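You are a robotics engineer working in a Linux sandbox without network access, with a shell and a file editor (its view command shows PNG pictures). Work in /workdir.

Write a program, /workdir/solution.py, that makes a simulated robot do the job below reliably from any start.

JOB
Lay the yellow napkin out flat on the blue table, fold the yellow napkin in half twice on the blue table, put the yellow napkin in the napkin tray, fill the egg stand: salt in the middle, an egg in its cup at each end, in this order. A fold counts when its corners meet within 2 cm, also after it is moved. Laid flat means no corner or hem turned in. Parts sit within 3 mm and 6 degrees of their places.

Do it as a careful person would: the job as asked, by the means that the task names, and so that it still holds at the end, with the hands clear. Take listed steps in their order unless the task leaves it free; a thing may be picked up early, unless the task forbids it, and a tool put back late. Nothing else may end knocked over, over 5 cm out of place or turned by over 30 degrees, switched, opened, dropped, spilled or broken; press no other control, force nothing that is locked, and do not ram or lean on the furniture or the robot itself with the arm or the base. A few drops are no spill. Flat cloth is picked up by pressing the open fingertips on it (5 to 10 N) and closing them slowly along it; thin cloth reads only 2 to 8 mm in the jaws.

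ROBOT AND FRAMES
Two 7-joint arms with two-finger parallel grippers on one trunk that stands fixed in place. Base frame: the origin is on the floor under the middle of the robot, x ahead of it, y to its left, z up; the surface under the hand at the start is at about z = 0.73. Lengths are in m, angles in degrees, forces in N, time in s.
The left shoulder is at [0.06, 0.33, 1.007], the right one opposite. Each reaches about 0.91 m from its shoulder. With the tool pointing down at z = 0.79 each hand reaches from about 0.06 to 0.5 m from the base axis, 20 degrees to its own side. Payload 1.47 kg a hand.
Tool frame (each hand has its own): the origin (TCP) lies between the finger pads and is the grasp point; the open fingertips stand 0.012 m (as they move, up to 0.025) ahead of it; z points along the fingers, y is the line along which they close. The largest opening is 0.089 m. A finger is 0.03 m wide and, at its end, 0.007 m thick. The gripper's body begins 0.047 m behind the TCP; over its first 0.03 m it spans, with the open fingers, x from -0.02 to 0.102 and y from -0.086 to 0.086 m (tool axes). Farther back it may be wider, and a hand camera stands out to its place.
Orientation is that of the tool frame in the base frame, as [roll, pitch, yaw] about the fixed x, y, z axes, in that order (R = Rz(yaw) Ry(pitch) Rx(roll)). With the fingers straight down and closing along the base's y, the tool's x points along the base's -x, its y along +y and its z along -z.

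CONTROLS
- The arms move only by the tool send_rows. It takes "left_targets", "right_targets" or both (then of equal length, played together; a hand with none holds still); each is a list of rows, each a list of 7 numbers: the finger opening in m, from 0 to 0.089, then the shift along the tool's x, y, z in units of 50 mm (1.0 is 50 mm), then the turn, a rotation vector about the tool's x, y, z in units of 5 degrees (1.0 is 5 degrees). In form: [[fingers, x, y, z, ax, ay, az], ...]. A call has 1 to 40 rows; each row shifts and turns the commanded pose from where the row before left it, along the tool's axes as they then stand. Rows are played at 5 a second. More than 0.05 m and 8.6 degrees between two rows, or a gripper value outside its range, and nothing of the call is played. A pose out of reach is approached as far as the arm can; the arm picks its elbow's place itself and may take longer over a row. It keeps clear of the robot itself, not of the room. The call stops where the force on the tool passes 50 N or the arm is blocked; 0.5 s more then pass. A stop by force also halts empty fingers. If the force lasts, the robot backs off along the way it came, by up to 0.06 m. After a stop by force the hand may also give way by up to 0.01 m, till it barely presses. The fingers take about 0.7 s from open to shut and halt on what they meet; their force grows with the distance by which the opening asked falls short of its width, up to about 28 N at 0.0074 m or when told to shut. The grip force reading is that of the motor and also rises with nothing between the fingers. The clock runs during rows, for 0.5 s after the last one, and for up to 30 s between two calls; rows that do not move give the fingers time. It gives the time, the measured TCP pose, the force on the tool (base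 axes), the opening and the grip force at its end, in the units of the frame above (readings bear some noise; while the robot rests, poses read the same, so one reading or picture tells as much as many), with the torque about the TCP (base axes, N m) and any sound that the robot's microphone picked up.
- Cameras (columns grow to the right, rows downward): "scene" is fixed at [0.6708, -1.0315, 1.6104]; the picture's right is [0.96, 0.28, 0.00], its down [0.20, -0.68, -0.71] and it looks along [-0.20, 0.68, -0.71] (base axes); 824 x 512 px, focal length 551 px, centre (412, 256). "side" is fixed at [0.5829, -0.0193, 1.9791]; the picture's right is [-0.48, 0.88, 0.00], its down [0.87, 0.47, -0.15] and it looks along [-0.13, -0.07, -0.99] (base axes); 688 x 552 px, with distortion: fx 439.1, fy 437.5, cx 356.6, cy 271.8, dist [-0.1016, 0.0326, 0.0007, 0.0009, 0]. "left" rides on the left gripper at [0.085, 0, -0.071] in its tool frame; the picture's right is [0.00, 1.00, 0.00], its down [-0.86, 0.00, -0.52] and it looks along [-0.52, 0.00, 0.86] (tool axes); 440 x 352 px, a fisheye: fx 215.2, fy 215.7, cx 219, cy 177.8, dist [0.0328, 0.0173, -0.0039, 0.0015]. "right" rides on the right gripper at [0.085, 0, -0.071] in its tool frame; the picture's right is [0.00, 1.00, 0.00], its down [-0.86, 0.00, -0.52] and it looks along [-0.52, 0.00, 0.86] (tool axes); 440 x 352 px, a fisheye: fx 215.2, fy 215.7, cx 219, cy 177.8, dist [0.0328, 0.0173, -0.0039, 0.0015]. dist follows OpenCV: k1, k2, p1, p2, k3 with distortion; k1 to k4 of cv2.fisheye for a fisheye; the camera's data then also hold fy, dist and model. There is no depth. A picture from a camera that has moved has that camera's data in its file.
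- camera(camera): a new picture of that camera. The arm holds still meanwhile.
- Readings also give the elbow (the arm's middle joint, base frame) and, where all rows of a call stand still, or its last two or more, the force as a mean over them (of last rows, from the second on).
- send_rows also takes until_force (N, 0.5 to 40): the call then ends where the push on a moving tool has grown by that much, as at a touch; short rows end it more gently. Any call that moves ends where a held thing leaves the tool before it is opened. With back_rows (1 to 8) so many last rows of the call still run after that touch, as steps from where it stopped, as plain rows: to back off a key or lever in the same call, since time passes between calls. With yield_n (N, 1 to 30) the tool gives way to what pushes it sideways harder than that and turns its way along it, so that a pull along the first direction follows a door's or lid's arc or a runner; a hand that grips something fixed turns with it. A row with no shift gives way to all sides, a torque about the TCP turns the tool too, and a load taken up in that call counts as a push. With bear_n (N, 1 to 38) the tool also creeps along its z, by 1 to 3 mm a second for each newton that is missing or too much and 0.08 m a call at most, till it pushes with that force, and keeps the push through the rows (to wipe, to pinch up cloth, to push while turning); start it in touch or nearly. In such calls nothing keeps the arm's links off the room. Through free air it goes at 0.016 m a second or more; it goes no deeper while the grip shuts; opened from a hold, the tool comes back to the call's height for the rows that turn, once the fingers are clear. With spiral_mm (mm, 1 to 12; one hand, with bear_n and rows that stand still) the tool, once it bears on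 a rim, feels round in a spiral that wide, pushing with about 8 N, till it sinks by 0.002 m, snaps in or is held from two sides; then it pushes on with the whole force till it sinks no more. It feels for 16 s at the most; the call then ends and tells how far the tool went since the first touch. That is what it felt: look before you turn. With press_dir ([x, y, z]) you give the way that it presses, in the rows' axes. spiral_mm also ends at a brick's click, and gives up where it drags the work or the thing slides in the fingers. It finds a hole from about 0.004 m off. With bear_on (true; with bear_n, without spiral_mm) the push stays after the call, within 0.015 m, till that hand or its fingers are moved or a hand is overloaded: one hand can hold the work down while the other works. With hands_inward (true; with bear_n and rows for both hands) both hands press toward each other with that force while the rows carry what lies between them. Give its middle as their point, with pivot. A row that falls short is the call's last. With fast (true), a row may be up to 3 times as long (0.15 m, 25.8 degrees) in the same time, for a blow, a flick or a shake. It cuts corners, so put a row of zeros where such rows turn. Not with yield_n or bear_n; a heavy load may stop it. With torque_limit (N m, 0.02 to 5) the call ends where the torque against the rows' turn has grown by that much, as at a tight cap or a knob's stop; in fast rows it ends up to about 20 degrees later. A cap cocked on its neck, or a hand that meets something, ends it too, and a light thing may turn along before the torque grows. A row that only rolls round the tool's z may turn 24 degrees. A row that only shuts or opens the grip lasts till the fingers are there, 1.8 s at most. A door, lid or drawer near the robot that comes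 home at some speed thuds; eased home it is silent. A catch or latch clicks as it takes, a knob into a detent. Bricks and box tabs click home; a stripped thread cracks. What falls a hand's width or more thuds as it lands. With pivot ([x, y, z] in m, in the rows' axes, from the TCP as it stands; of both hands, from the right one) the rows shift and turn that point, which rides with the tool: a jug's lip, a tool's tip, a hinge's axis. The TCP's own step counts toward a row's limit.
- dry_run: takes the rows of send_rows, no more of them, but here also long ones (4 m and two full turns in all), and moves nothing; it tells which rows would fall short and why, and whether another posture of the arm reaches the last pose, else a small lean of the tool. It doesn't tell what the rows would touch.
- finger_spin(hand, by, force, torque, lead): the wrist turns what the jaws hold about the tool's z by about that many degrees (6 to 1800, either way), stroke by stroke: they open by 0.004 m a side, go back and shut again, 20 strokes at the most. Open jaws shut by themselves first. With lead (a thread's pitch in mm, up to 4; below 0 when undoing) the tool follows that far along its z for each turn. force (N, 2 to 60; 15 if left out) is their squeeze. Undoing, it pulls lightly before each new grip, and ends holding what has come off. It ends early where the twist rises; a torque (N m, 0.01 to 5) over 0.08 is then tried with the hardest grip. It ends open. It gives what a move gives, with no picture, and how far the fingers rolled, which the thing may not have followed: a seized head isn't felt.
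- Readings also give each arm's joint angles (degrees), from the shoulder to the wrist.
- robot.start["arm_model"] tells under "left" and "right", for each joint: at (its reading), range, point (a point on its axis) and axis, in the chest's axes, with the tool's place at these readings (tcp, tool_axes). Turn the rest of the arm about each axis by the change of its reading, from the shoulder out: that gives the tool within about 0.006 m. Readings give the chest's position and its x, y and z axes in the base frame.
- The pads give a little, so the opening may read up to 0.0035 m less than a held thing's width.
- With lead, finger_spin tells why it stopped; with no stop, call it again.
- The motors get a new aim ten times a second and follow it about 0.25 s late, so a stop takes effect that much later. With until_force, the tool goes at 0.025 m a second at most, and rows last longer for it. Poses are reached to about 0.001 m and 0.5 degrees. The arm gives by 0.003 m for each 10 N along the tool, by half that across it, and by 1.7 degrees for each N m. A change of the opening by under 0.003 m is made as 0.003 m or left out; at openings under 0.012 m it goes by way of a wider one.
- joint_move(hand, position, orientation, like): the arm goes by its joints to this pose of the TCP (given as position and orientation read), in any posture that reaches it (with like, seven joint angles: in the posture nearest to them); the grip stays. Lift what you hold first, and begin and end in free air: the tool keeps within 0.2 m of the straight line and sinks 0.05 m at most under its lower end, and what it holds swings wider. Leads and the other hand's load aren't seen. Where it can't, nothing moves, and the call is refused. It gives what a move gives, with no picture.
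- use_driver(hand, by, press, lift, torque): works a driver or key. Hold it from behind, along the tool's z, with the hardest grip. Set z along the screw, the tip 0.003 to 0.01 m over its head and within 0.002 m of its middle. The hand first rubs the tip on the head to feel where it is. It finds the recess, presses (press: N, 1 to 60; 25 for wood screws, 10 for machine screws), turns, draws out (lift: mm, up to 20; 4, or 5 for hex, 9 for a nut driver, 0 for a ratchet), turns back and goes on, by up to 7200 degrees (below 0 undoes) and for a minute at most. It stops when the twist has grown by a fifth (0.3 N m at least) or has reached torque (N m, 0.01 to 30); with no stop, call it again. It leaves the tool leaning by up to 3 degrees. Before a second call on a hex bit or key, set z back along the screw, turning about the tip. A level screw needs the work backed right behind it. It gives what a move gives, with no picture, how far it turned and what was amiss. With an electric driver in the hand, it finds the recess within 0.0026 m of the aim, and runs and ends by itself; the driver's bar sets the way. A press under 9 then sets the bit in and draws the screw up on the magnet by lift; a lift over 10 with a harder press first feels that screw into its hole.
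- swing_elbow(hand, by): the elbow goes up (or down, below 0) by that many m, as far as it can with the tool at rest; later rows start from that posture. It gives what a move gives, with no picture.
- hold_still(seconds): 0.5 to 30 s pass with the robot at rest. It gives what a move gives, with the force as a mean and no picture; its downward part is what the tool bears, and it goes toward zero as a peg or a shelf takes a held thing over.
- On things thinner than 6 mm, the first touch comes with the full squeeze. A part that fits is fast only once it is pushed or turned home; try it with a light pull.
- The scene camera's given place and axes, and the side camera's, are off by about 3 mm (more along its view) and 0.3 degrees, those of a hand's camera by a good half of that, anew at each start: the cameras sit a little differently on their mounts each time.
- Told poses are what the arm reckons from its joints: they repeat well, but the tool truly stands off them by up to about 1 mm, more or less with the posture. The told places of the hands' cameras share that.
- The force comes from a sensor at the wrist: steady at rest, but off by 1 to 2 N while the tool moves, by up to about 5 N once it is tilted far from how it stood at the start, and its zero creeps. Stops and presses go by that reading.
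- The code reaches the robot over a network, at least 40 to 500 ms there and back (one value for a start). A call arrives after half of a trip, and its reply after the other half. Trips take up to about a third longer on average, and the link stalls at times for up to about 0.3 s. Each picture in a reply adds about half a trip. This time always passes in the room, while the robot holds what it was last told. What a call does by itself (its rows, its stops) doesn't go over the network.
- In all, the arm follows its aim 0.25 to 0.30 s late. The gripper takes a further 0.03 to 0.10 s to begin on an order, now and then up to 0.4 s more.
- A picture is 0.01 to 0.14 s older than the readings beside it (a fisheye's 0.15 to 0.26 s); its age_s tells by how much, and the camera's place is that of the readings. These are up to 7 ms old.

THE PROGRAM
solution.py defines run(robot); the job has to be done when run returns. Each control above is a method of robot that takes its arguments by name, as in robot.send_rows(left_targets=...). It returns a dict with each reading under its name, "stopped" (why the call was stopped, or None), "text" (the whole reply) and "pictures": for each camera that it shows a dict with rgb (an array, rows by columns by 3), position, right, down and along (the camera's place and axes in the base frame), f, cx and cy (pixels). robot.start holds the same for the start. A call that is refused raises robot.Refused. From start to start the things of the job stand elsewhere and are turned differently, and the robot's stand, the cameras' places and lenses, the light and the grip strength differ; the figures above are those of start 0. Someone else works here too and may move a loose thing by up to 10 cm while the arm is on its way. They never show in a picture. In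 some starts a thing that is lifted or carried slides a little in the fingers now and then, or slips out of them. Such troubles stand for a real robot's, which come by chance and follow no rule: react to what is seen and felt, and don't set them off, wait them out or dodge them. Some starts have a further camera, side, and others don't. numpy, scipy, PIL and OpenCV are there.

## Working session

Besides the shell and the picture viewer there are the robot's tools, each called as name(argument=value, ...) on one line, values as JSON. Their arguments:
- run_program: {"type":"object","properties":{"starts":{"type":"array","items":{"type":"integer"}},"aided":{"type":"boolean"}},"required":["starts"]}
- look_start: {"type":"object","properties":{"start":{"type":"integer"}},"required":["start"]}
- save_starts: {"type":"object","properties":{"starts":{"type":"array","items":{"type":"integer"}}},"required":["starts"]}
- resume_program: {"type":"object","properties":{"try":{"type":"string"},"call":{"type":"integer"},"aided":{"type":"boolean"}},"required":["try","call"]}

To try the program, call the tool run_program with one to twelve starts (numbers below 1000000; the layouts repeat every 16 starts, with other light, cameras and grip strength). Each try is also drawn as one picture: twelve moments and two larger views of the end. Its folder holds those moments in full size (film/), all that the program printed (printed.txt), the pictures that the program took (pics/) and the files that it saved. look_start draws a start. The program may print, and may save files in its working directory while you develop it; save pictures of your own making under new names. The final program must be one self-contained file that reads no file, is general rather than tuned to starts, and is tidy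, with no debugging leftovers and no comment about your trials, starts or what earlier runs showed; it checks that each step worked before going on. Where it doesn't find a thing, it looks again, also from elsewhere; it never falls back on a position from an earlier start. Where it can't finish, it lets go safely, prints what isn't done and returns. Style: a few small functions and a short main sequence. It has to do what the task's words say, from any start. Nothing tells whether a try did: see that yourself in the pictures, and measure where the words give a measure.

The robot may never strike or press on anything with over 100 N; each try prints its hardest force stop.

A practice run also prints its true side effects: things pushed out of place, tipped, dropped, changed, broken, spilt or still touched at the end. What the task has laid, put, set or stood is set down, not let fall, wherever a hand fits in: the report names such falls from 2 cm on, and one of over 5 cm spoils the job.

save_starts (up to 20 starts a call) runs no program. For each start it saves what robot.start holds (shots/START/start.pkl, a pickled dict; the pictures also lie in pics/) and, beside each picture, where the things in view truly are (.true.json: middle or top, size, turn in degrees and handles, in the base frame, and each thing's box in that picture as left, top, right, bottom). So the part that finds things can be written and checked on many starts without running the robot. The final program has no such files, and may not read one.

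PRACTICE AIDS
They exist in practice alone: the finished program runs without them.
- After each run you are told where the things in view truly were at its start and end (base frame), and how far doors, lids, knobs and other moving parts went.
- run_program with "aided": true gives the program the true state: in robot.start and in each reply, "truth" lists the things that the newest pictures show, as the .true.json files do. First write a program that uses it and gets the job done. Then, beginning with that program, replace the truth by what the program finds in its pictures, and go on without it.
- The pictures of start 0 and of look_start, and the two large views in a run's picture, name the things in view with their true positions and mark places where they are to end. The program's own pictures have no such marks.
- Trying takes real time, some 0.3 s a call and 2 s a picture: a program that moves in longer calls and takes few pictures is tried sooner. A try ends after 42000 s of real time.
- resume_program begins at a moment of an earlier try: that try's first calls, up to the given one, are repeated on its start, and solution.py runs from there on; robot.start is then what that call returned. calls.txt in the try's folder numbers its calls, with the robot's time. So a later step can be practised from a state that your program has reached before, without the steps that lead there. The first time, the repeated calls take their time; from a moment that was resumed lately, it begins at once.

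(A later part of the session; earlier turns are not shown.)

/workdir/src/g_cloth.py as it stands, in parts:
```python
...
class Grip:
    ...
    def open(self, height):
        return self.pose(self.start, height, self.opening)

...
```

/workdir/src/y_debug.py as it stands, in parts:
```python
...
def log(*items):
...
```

View /workdir/v/m.jpg

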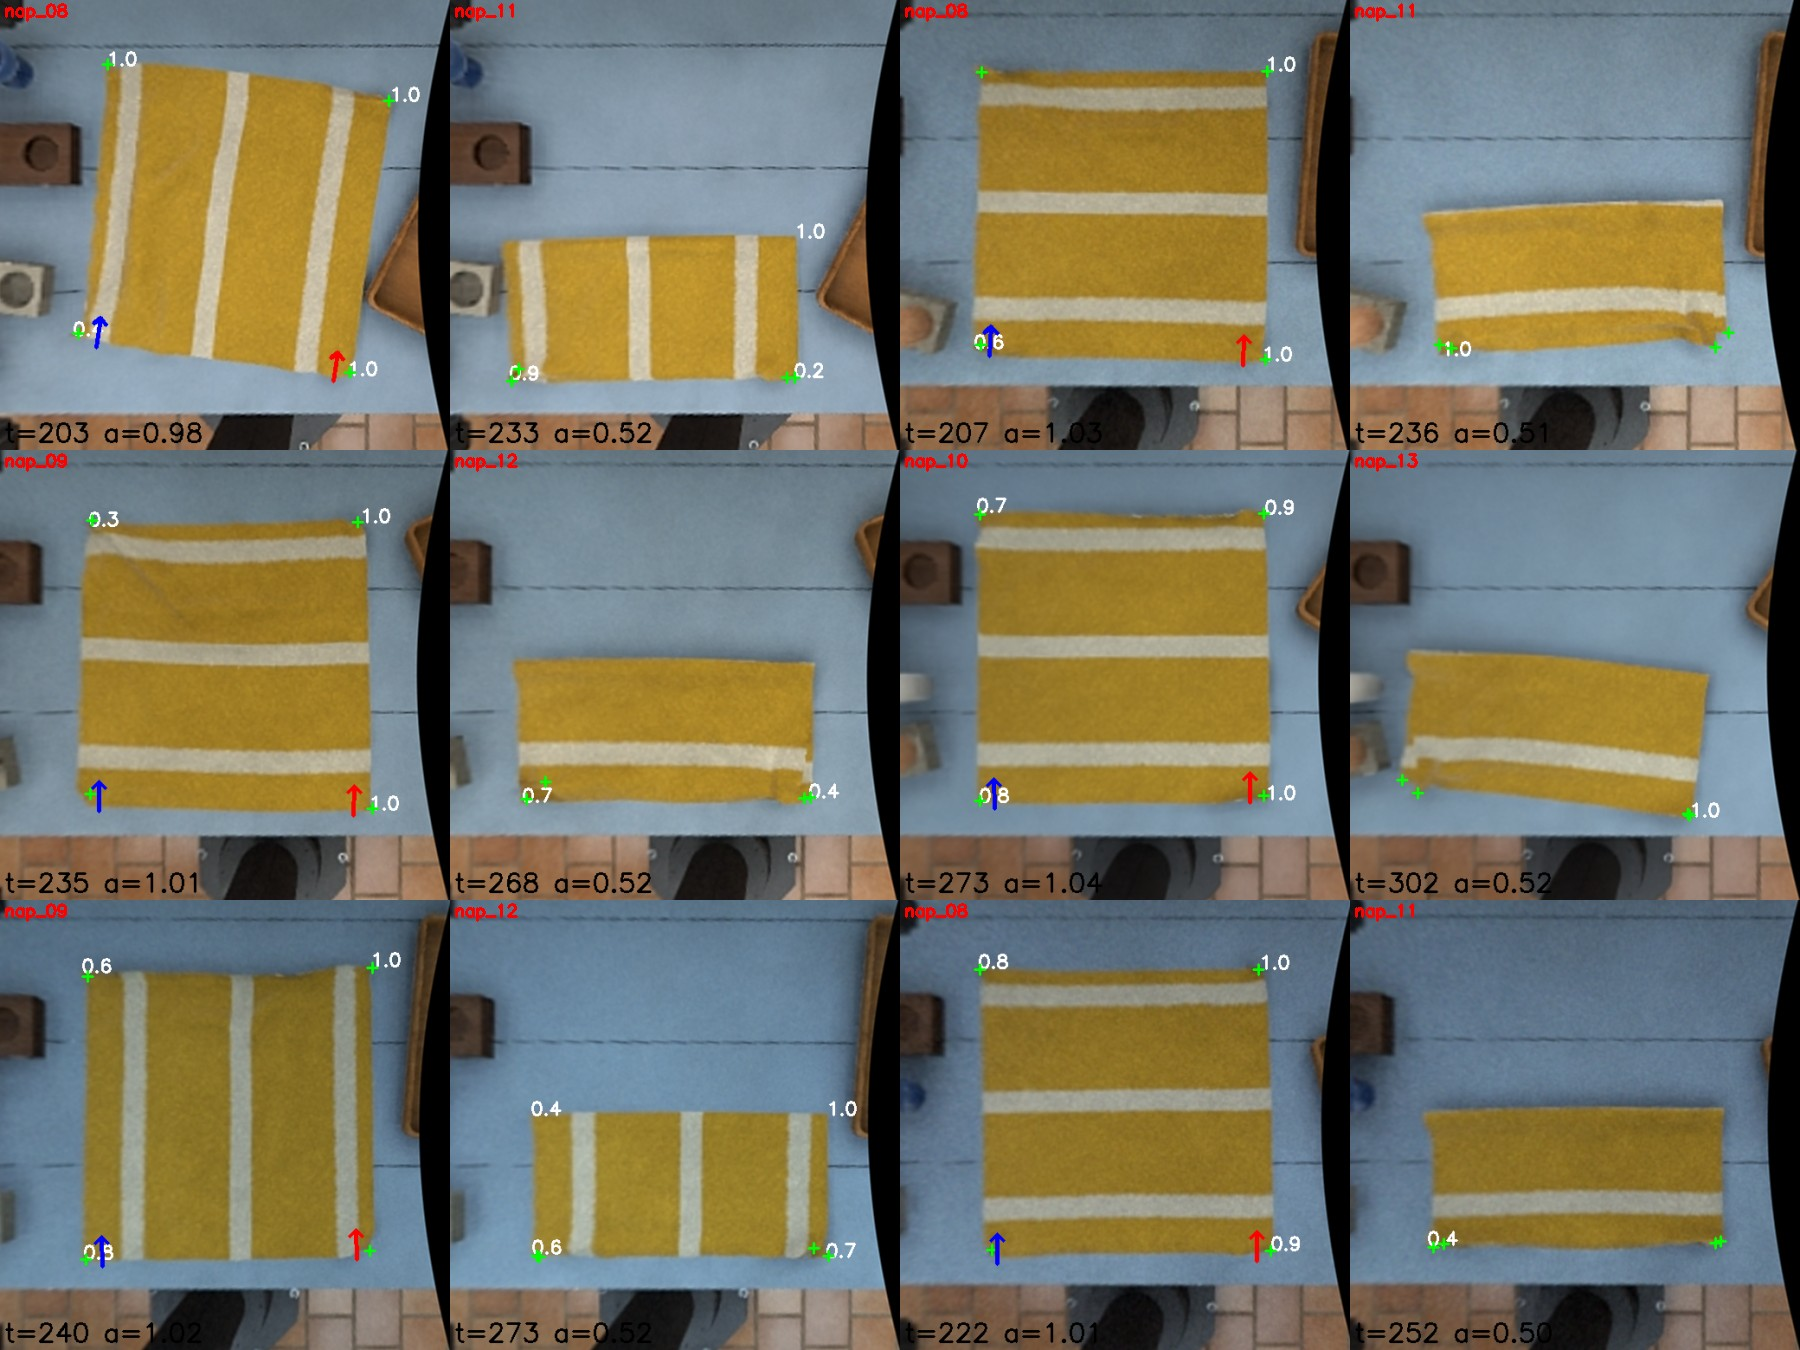

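```bash
cd /workdir; cat > dev/f1.py <<'EOF'
"""fold 1 per corner: held corner before (vs vision), widths, landing vs tips; lower corner vs vision; result"""
import sys,re,ast,numpy as np
def own(l): return np.array(ast.literal_eval(re.search(r'own=(\[\[.*?\]\])',l).group(1)))*1000
def nums(l): return [float(x) for x in re.findall(r'-?\d+\.\d+(?:e-?\d+)?',l)][1:]
for d in sys.argv[1:]:
    L=open(d+'/log.txt').read().split('\n')
    r=next((i for i,l in enumerate(L) if 'TRUTH released' in l),None)
    if r is None: continue
    last=lambda key,end: max(i for i in range(end) if key in L[i])
    b=last('TRUTH before',r); c0=last(' corners ',b); c1=last(' corners ',r); p=last(' pinch ',r); t=last(' tips ',r)
    if 'None' in L[c0]+L[c1]: continue
    v0=np.array(nums(L[c0])[:4]).reshape(2,2)*1000; v1=np.array(nums(L[c1])[:4]).reshape(2,2)*1000
    tips=np.array(nums(L[t])[:6]).reshape(2,3)*1000; w=np.array(nums(L[t])[6:8])*1000; pw=np.array(nums(L[p])[-4:])*1000
    B,R=own(L[b]),own(L[r]); held=[np.linalg.norm(B[:,:2]-v,axis=1).argmin() for v in v0]; rest=[k for k in range(4) if k not in held]
    for k,s in enumerate((1,-1)):
        def fr(q,v): 
            a=v[0]-v[1]; a=a/np.linalg.norm(a); return np.round([q[0]*a[1]-q[1]*a[0],s*(q[:2]@a)]).astype(int)
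        low=min(rest,key=lambda j:np.linalg.norm(R[j,:2]-v1[k])); h=held[k]
        f=lambda a:'%4d%4d'%tuple(a)
        print(d[5:8],d[-2:],'LR'[k],'before',f(fr(B[h,:2]-v0[k],v0)),'z%3d'%(B[h,2]-730),'w %4.1f %4.1f %4.1f'%(pw[k],pw[2+k],w[k]),'| held-tips',f(fr(R[h,:2]-tips[k,:2],v1)),'z%3d'%(R[h,2]-730),'| low zb%3d'%(B[low,2]-730),f(fr(R[low,:2]-v1[k],v1)),'z%3d'%(R[low,2]-730),'| gap',f(fr(R[h]-R[low],v1)),'%3d'%np.linalg.norm(R[h]-R[low]))
EOF
python3 dev/f1.py runs/040* runs/048*
```

```text
040 64 L before    2   1 z  1 w  2.4  2.4  2.4 | held-tips  -20   0 z  5 | low zb  8   -8  -4 z  1 | gap    6 -14  15
040 64 R before   -1  -8 z  4 w  2.4  2.4  2.4 | held-tips  -17   1 z 10 | low zb  2   -2   0 z  8 | gap    3 -17  17
040 65 L before    0   3 z  1 w  2.1  2.1  2.1 | held-tips  -17  17 z 18 | low zb  3   -2   2 z 14 | gap    3   1   5
040 65 R before    7 -11 z  9 w  7.6  1.5  1.5 | held-tips  -20   7 z 13 | low zb 11   -8   4 z  1 | gap    7 -11  17
040 66 L before    1  -4 z  1 w  1.9  1.9  1.9 | held-tips  -30  10 z  1 | low zb  9   -2   0 z  1 | gap   -9  -5  10
040 66 R before    5  -5 z  1 w  1.9  1.9  1.9 | held-tips  -13   9 z  2 | low zb 14    2   1 z  1 | gap    3  -6   6
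040 67 L before    1   3 z  4 w  2.0  2.0  2.0 | held-tips  -17  22 z  5 | low zb  1   -2   0 z  3 | gap    4   1   4
040 67 R before    0  -1 z 13 w  2.0  2.0  2.0 | held-tips  -30  17 z 15 | low zb  1   -5   0 z  7 | gap   -7  -5  11
040 68 L before   -1   0 z  1 w  1.9  1.9  1.9 | held-tips  -15  16 z  2 | low zb  3    4   0 z  1 | gap    0   2   2
040 68 R before    1  -1 z  1 w  8.0  1.6  1.6 | held-tips  -28  16 z  2 | low zb  8    2   2 z  1 | gap  -11  -1  11
040 69 L before    7  -4 z 13 w  7.6  1.5  1.5 | held-tips  -18  10 z 21 | low zb  1   -4   1 z  2 | gap    5 -15  24
040 69 R before   -3  -3 z 12 w  1.9  1.9  1.9 | held-tips  -19  25 z  3 | low zb  1  -10   0 z  1 | gap   10   1  10
040 70 L before    1   3 z  1 w  4.0  2.0  2.0 | held-tips  -15  19 z  4 | low zb  1    0   8 z  1 | gap    4  -2   5
040 70 R before    0   1 z  1 w  2.0  2.0  2.0 | held-tips  -19  18 z  1 | low zb  1   -1  -1 z  1 | gap    1   5   5
040 73 L before   -4  -5 z  1 w  2.0  2.0  2.0 | held-tips  -21  15 z  2 | low zb 22   -3   2 z  1 | gap    1  -5   5
040 73 R before   -2   0 z 12 w  2.0  2.0  2.0 | held-tips  -26  21 z 16 | low zb 12    3  -2 z  1 | gap  -10   5  19
040 74 L before    2  -1 z  1 w  8.8  8.8  8.8 | held-tips  -19  20 z  1 | low zb  1    1   5 z  1 | gap   -2  -1   2
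040 74 R before    0   0 z  1 w  2.4  2.4  2.4 | held-tips  -18  14 z  2 | low zb 13    0  -1 z  1 | gap    1   0   1
040 75 L before    0   2 z  1 w  2.8  2.4  2.4 | held-tips  -19  20 z  3 | low zb  1   -3   6 z  1 | gap    3   1   3
040 75 R before    2  -3 z  1 w  3.2  2.0  2.0 | held-tips  -21  13 z  1 | low zb 10    0   2 z  1 | gap   -2  -3   3
040 78 L before    0  -2 z  1 w  7.7  1.7  1.7 | held-tips  -19   0 z  3 | low zb  6   -5   3 z  6 | gap    4 -18  18
040 78 R before    3  -2 z 11 w  7.2  7.2  7.2 | held-tips  -14  11 z 16 | low zb  4    0  -8 z  8 | gap    5   4  10
040 79 L before   -2   2 z  2 w  1.9  1.9  1.9 | held-tips  -16  19 z  3 | low zb 14   -4   4 z  1 | gap    7   2   7
040 79 R before    2   1 z  1 w  2.3  2.3  2.3 | held-tips  -19  18 z  4 | low zb 17    2  -1 z  1 | gap   -1   6   6
048 80 L before    3   0 z  6 w  2.0  2.0  2.0 | held-tips  -20  17 z 15 | low zb 13   -5   2 z  1 | gap    4  -1  14
048 80 R before   10 -13 z 17 w  2.0  2.0  2.0 | held-tips  -19   4 z 18 | low zb  1   -3  -3 z  7 | gap    3  -9  14
048 81 L before    8 -12 z  8 w  3.9  2.1  2.1 | held-tips  -16   3 z 16 | low zb 10    0   2 z  3 | gap    4 -12  18
048 81 R before    3  -2 z  1 w  2.1  2.1  2.1 | held-tips  -18  16 z  9 | low zb 14    0  -4 z  1 | gap    2   6  10
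048 82 L before    0   2 z  1 w  1.5  1.5  1.5 | held-tips  -17  23 z  9 | low zb  2   -1   5 z  8 | gap    2   0   2
048 82 R before    0  -4 z  1 w  1.9  1.9  1.9 | held-tips  -20  12 z  7 | low zb 16    3   2 z  1 | gap   -2  -9  11
048 83 L before    1   0 z  1 w  2.0  2.0  2.0 | held-tips  -24  19 z  2 | low zb 13   -6  -1 z  1 | gap    1   3   3
048 83 R before    2  -2 z  1 w  2.0  2.0  2.0 | held-tips  -16   8 z  3 | low zb  6   -7   7 z  6 | gap    9 -17  19
048 85 L before    5   5 z 16 w  1.9  1.9  1.9 | held-tips  -10  18 z 21 | low zb  1   -3   1 z  6 | gap   13  -8  21
048 85 R before    4  -2 z  8 w  8.1  8.4  8.4 | held-tips  -19  13 z 12 | low zb  1    0  -3 z  7 | gap    0  -9  10
048 86 L before    0   1 z  0 w  4.3  2.0  2.0 | held-tips  -20  17 z  2 | low zb  1   -2  -2 z  1 | gap    1  -7   7
048 86 R before   -2   9 z 16 w  5.1  2.0  2.0 | held-tips  -15  33 z 11 | low zb  2    3  -1 z  7 | gap    2   8   9
048 89 L before    1   1 z  4 w  4.8  1.9  1.9 | held-tips  -17  14 z 19 | low zb  1    5  -6 z 13 | gap   -3   3   7
048 89 R before    0  -3 z  1 w  7.7  1.9  1.9 | held-tips  -19   4 z  5 | low zb  1   -5   1 z  9 | gap    5 -15  16
048 90 L before    4  -7 z 14 w  3.5  1.9  1.9 | held-tips  -28   4 z 22 | low zb 12   -4   0 z  1 | gap   -4 -14  25
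048 90 R before   -1   7 z  4 w  8.3  1.9  1.9 | held-tips  -36   8 z  1 | low zb  1   -1   6 z  1 | gap  -17 -16  22
048 91 L before    1   3 z  2 w  1.6  1.6  1.6 | held-tips  -28  17 z 12 | low zb  1    0  -1 z  8 | gap  -10   3  11
048 91 R before    1   0 z  1 w  3.6  2.3  2.3 | held-tips  -15  19 z 11 | low zb 21   -1   3 z  1 | gap    5   1  11
048 94 L before   12  -8 z  7 w  1.6  1.6  1.6 | held-tips   -5  -2 z 15 | low zb  6   -6   2 z  5 | gap   20 -21  30
048 94 R before    0   3 z  1 w  1.6  1.6  1.6 | held-tips  -18   8 z  9 | low zb 12    2  -1 z  1 | gap   -1  -7  10
048 95 L before    1  -1 z  2 w  1.6  1.6  1.6 | held-tips  -29   4 z  9 | low zb  7    2   9 z  1 | gap  -13 -19  24
048 95 R before   -1  -2 z 11 w  1.6  1.6  1.6 | held-tips  -16  14 z 12 | low zb  1    1   3 z  2 | gap    2  -1  10
```

```bash
cd /workdir; awk '$2>193 && $2<204' runs/048_start89/calls.txt; grep -n "PATCH" runs/048_start89/log.txt; grep "view" runs/048_start85/log.txt | tail -1 | cut -c1-120; grep "quad" runs/048_start85/log.txt | tail -1; cat src/d_things.py | sed -n 1,216p
```

```text
118 193.7 s send_rows
119 195.5 s send_rows
120 197.1 s send_rows
121 197.2 s camera
122 199.1 s send_rows
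123 199.1 s camera
124 199.4 s camera
125 199.6 s dry_run
126 199.7 s camera
127 201.9 s send_rows
128 202.0 s camera
129 203.5 s send_rows
1:   3.2 PATCH [0.505, -0.062] 0 front 0.320 tray [0.5718, -0.3693] 0.724
 233.2 view 11 0.519 [0.326, 0.164, 0.363, 0.172] [4.0, 5.0, 4.0, 24.0] own=[[0.31, -0.181, 0.737], [0.306, 0.146, 0.736
 233.2 quad [[0.3025, 0.14], [0.3108, -0.186], [0.475, -0.1825], [0.4697, 0.1805]]

# ---------------------------------------------------------------- finding the rigid things

BLOCKS = {'tray': (0.245, 0.245, 0.028), 'stand': (0.192, 0.068, 0.02), 'holder': (0.128, 0.056, 0.02)}
PROFILES = {                                              # (radius, height) from the foot up
    'cup': [(0.018, 0), (0.018, 0.008), (0.009, 0.014), (0.009, 0.019), (0.019, 0.026), (0.0235, 0.035), (0.025, 0.047)],
    'salt': [(0.014, 0), (0.0155, 0.002), (0.0155, 0.048), (0.011, 0.052), (0.011, 0.061)],
    'egg': [(0.021 * np.sin(t) * (1 + 0.1 * np.cos(t)), 0.028 * (1 - np.cos(t))) for t in np.linspace(0, np.pi, 21)]}
RADIUS = {'cup': 0.025, 'egg': 0.021, 'salt': 0.0155}
WIDEST = {'cup': 0.047, 'egg': 0.028, 'salt': 0.049}      # height of the outline that is seen from above
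WAIST = {'cup': 0.045, 'egg': 0.025, 'salt': 0.038}       # where the pads take a thing
LYING_TILT = {'cup': 80, 'egg': 92, 'salt': 90}
SEATS = {('holder', 'egg'): TABLE + 0.004, ('stand', 'salt'): TABLE + 0.0105,
         ('stand', 'cup'): TABLE + 0.0105, ('stand', 'egg'): TABLE + 0.035}
CIRCLE = np.array([heading(a) for a in range(0, 360, 4)])


def box(centre, size, yaw):
    a, b = heading(yaw) * size[0] / 2, heading(yaw + 90) * size[1] / 2
    return np.asarray(centre[:2]) + np.array([a + b, b - a, -a - b, a - b])


BODIES = {**{kind: np.array([at(r * way, z) for r, z in rings for way in CIRCLE[::3]]) for kind, rings in PROFILES.items()},
          **{kind: np.array([at(p, z) for p in box((0, 0), size, 0) for z in (0, size[2])]) for kind, size in BLOCKS.items()}}


def height(kind):
    return BODIES[kind][:, 2].max()


class Thing:
    """A thing's kind and the place of its waist. A lying thing's yaw is the way in which its top lies."""

    def __init__(self, kind, xy, yaw=0.0, foot=TABLE, lying=False):
        self.kind, self.xy, self.yaw, self.foot, self.lying = kind, np.array(xy, float), yaw, foot, lying

    def axes(self):
        return turn(UP, self.yaw) @ turn((0, 1, 0), LYING_TILT[self.kind] if self.lying else 0)

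    def waist(self):
        return at(self.xy, self.foot + (RADIUS[self.kind] if self.lying else WAIST.get(self.kind, 0)))

    def body(self):
        return (BODIES[self.kind] - UP * WAIST.get(self.kind, 0)) @ self.axes().T + self.waist()

    def top(self):
        return self.foot + (2 * RADIUS[self.kind] if self.lying else height(self.kind))

    def gap(self, points):
        """Distance of points on the table from this thing."""
        if self.kind in BLOCKS:
            return gap(box(self.xy, BLOCKS[self.kind], self.yaw), points)
        if self.lying:
            middle = self.xy + heading(self.yaw) * (height(self.kind) / 2 - WAIST[self.kind])
            return gap(box(middle, (height(self.kind), 2 * RADIUS[self.kind]), self.yaw), points)
        return np.linalg.norm(points - self.xy, axis=-1) - RADIUS[self.kind]


def gap(polygon, points):
    """Distance of points from a convex counterclockwise polygon; below 0 inside it."""
    edges = np.roll(polygon, -1, 0) - polygon
    offsets = np.asarray(points)[..., None, :] - polygon
    share = np.clip((offsets * edges).sum(-1) / (edges ** 2).sum(-1), 0, 1)
    distance = np.linalg.norm(offsets - share[..., None] * edges, axis=-1).min(-1)
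    return np.where((cross(edges, offsets) > 0).all(-1), -distance, distance)


def ramp(value, low, high):
    return np.clip((value - low) / (high - low), 0, 1)


def likeness(view, kind):
    """How much each place in the view has this kind's colour, from 0 to 1."""
    red, yellow, light = view.red, view.yellow, view.light
    brown = ramp(red, 0.1, 0.35) * ramp(yellow - 1.35 * red, 0.25, 0.05)
    pale = ramp(light, -0.55, -0.25) * ramp(red, 0.38, 0.28) * ramp(yellow, 0.45, 0.33)

    def with_gloss(blue):
        shine = cv2.morphologyEx(light, cv2.MORPH_TOPHAT, disc(5))
        return np.maximum(blue, ramp(shine, 0.15, 0.35) * ramp(red, 0.3, 0.2) * cv2.dilate(blue, disc(7)))
    return {'tray': lambda: brown * ramp(light, -1.6, -1.1) * ramp(yellow - red, -0.15, 0),
            'stand': lambda: brown * ramp(light, -0.1, -0.45),
            'egg': lambda: ramp(red, 0.2, 0.36) * ramp(yellow - red, 0.22, 0.1) * ramp(light, -0.65, -0.35),
            'holder': lambda: ramp(yellow, 0.04, 0.17) * ramp(light, -1.1, -0.8) * ramp(yellow - red, 0.25, 0.15),
            'salt': lambda: pale * ramp(red + yellow, 0.05, 0.2),
            'cup': lambda: with_gloss(ramp(-yellow, 0.03, 0.2) * ramp(light, -2.2, -1.7) * ramp(light, 0.1, -0.2))}[kind]()


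def spot(view, colour, kind, allowed):
    """How well a patch of this colour has the kind's size and shape at best, and the thing at that place in the view."""
    shrink = lambda image: cv2.resize(image.astype(np.float32), None, fx=0.25, fy=0.25, interpolation=cv2.INTER_AREA)
    xy, colour, allowed = shrink(view.xy), shrink(colour), shrink(allowed) > 0.5
    half = int(max(BLOCKS.get(kind, [0.05])) * 0.71 / (4 * view.cell)) + 4
    offsets = 4 * view.cell * (np.moveaxis(np.indices((2 * half + 1,) * 2), 0, -1) - half)
    choices = []
    for yaw in range(0, {'tray': 90, 'stand': 180, 'holder': 180}.get(kind, 1), 5):
        distance = Thing(kind, (0, 0), yaw).gap(offsets)
        inside, around = distance < 0, (distance > 0.006) & (distance < 0.016)
        score = allowed * cv2.filter2D(colour, -1, inside / inside.sum() - 0.6 * around / around.sum(), borderType=cv2.BORDER_CONSTANT)
        choices.append((score.max(), Thing(kind, xy.reshape(-1, 2)[score.argmax()], yaw)))
    return best(choices)


def climb(merit, start, steps):
    """The highest merit near these values, and the values that give it."""
    count = len(start)
    result = optimize.minimize(lambda v: -merit(start + v * steps), np.zeros(count), method='Nelder-Mead', options=dict(
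        initial_simplex=np.r_[np.zeros((1, count)), np.eye(count)] - 0.25, xatol=0.03, fatol=1e-3))
    return -result.fun, start + result.x * steps


def normals(ring):
    along = np.roll(ring, -1, 0) - np.roll(ring, 1, 0)
    return along[:, ::-1] * [1, -1] / np.linalg.norm(along, axis=1, keepdims=True)


def refine(view, colour, thing):
    """The thing shifted and turned till its silhouette lies on the colour's border, with the contrast there."""
    def placed(pose):
        return Thing(thing.kind, pose[:2], pose[2], thing.foot, thing.lying)

    def contrast(pose):
        ring = resample(view.silhouette(placed(pose).body()), 120)
        steps = normals(ring) * depth * np.array([0.3, 0.65, 1])[:, None, None]
        return np.mean(view.sample(colour, ring - steps) - view.sample(colour, ring + steps))
    pose = np.r_[thing.xy, thing.yaw]
    for depth in (0.009, 0.003):
        merit, pose = climb(contrast, pose, depth * np.array([0.5, 0.5, 400]))
    return merit, placed(pose)


def settle(view, colour, rough, others):
    """Turns a place in the view into one on the table, or in a hole of the holder or the stand."""
    def standing_on(foot):
        shift = (view.lens[:2] - rough.xy) * (foot + 0.6 * height(rough.kind) - view.z) / (view.lens[2] - view.z)
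        return Thing(rough.kind, rough.xy + shift, rough.yaw, foot)
    seats = [(hole, SEATS[block.kind, rough.kind]) for block in others if (block.kind, rough.kind) in SEATS for hole in holes(block)]
    foot = next((foot for hole, foot in seats if np.linalg.norm(standing_on(foot).xy - hole) < 0.018), TABLE)
    return refine(view, colour, standing_on(foot))[1]


def holes(block):
    return [block.xy + offset * heading(block.yaw % 180) for offset in {'holder': (-0.037, 0.037), 'stand': (0, -0.064, 0.064)}[block.kind]]


def find(view, kinds, allowed, known=()):
    """Finds these kinds one after the other, each in what the earlier ones leave unexplained."""
    found = list(known)
    napkin = morph(napkin_mask(view), cv2.MORPH_DILATE, 3)
    for kind in kinds:
        colour = likeness(view, kind) * ~napkin * (allowed | (kind != 'tray'))
        rest = colour.copy()
        for other in found:
            if (other.kind, kind) not in SEATS and not ({kind, other.kind} == {'egg', 'cup'} and other.foot > TABLE):
                rest[view.covered(view.silhouette(other.body()), 0.003)] = 0
        match, thing = spot(view, rest, kind, allowed)
        if match > (0.2 if kind == 'stand' else 0.3):
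            found.append(settle(view, rest if kind == 'salt' else colour, thing, found))
    return found[len(known):]


def colour_planes(view):
    return np.stack([2 * view.red, 2 * view.yellow, view.light])


def fit_outline(view, ring, pose):
    """Lays a closed outline onto the view's edges; gives how much of it lies on them, and its x, y and yaw."""
    ring, outward = ring @ [1, 1j], normals(ring) @ [1, 1j]
    grid = np.mgrid[-1:1:13j, -1:1:13j, -1:1:7j].reshape(3, -1).T
    for blur, reach, swing in ((0.002, 0.014, 45), (0.001, 0.004, 12), (0.0007, 0.0015, 4)):
        size = blur / view.cell
        slopes = sum(way * size * ndimage.gaussian_filter(colour_planes(view), (0, size, size), order) for way, order in ((1, (0, 1, 0)), (1j, (0, 0, 1))))
        slopes *= ~morph(view.light < -3.5, cv2.MORPH_DILATE, round(3 * size) + 3)
        poses = pose + grid * (reach, reach, swing)
        spin = np.exp(1j * np.radians(poses[:, 2:]))
        cells = np.round(((poses[:, :2] - view.origin) @ [[1], [1j]] + spin * ring) / view.cell)
        across = (slopes[:, cells.real.astype(int), cells.imag.astype(int)] / (spin * outward)).real
        merit = np.tanh(np.linalg.norm(across, axis=0) / 0.14).mean(1)
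        pose = poses[merit.argmax()]
    return merit.max(), pose


def fit_circle(pic, xy, z, radius):
    """How clearly a level circle shows near this place, and its centre."""
    view = Overhead(pic, xy, 0.06, z, 0.0005)
    merit, pose = fit_outline(view, radius * CIRCLE, np.r_[xy, 0])
    rings = (radius + np.arange(-0.004, 0.003, 0.0005))[:, None, None] * CIRCLE
    sharpness = lambda centre: sum((np.diff(view.sample(plane, centre + rings).mean(1)) ** 2).sum() for plane in colour_planes(view))
    return merit, climb(sharpness, pose[:2], 0.0015)[1]


def fit_from_above(pic, rough, floor):
    """The thing fitted closely, standing where it was seen or lying on this floor, with the merit of the fit."""
    kind, lowered = rough.kind, height(rough.kind) / 2 - WAIST[rough.kind]
    merit, centre = fit_circle(pic, rough.xy, rough.foot + WIDEST[kind], RADIUS[kind])
    choices = [(merit + 0.06, Thing(kind, centre, foot=rough.foot))]
    view = Overhead(pic, rough.xy, 0.06, floor + RADIUS[kind] + 0.002, 0.0005)
    side = np.array(PROFILES[kind])[:, ::-1] - (height(kind) / 2, 0)
    for yaw in range(0, 360, 90):
        merit, pose = fit_outline(view, resample(np.r_[side * (1, -1), side[::-1]], 90), np.r_[rough.xy, yaw])
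        choices.append((merit, Thing(kind, pose[:2] - lowered * heading(pose[2]), pose[2], floor, lying=True)))
    return best(choices)


def table_edges(pic):
    """The x of the table's front edge and the y of its left edge."""
    view = Overhead(pic, (0.5, 0.1), np.array([0.35, 0.5]), cell=0.002)
    blue = morph((np.abs(view.red + view.yellow) < 0.16) & (view.light > -0.8), cv2.MORPH_OPEN, 7)
    blue |= morph(napkin_mask(view), cv2.MORPH_DILATE, 1)
    labels, count = ndimage.label(blue)
    if count == 0:
        raise Failed('the blue table is not in view')
    table = labels == np.bincount(labels[blue]).argmax()
    front = np.percentile(table.argmax(0)[table.any(0)], 40)
    left = np.percentile((table.shape[1] - 1 - table[:, ::-1].argmax(1))[table.any(1)], 80)
    return view.origin + view.cell * np.array([front + 3, left])
```

```bash
cd /workdir; ls; wc -l src/*
```

```text
bak
build.sh
dev
exp
mont.py
pics
plot_layouts.py
runs
shots
solution.py
src
start0
v
x.sh
   51 src/a_head.py
  133 src/b_arms.py
   98 src/c_vision.py
  216 src/d_things.py
  364 src/e_place.py
  179 src/f_napkin.py
  269 src/g_cloth.py
  403 src/h_fold.py
  127 src/y_debug.py
   21 src/z_main.py
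 1861 total
```

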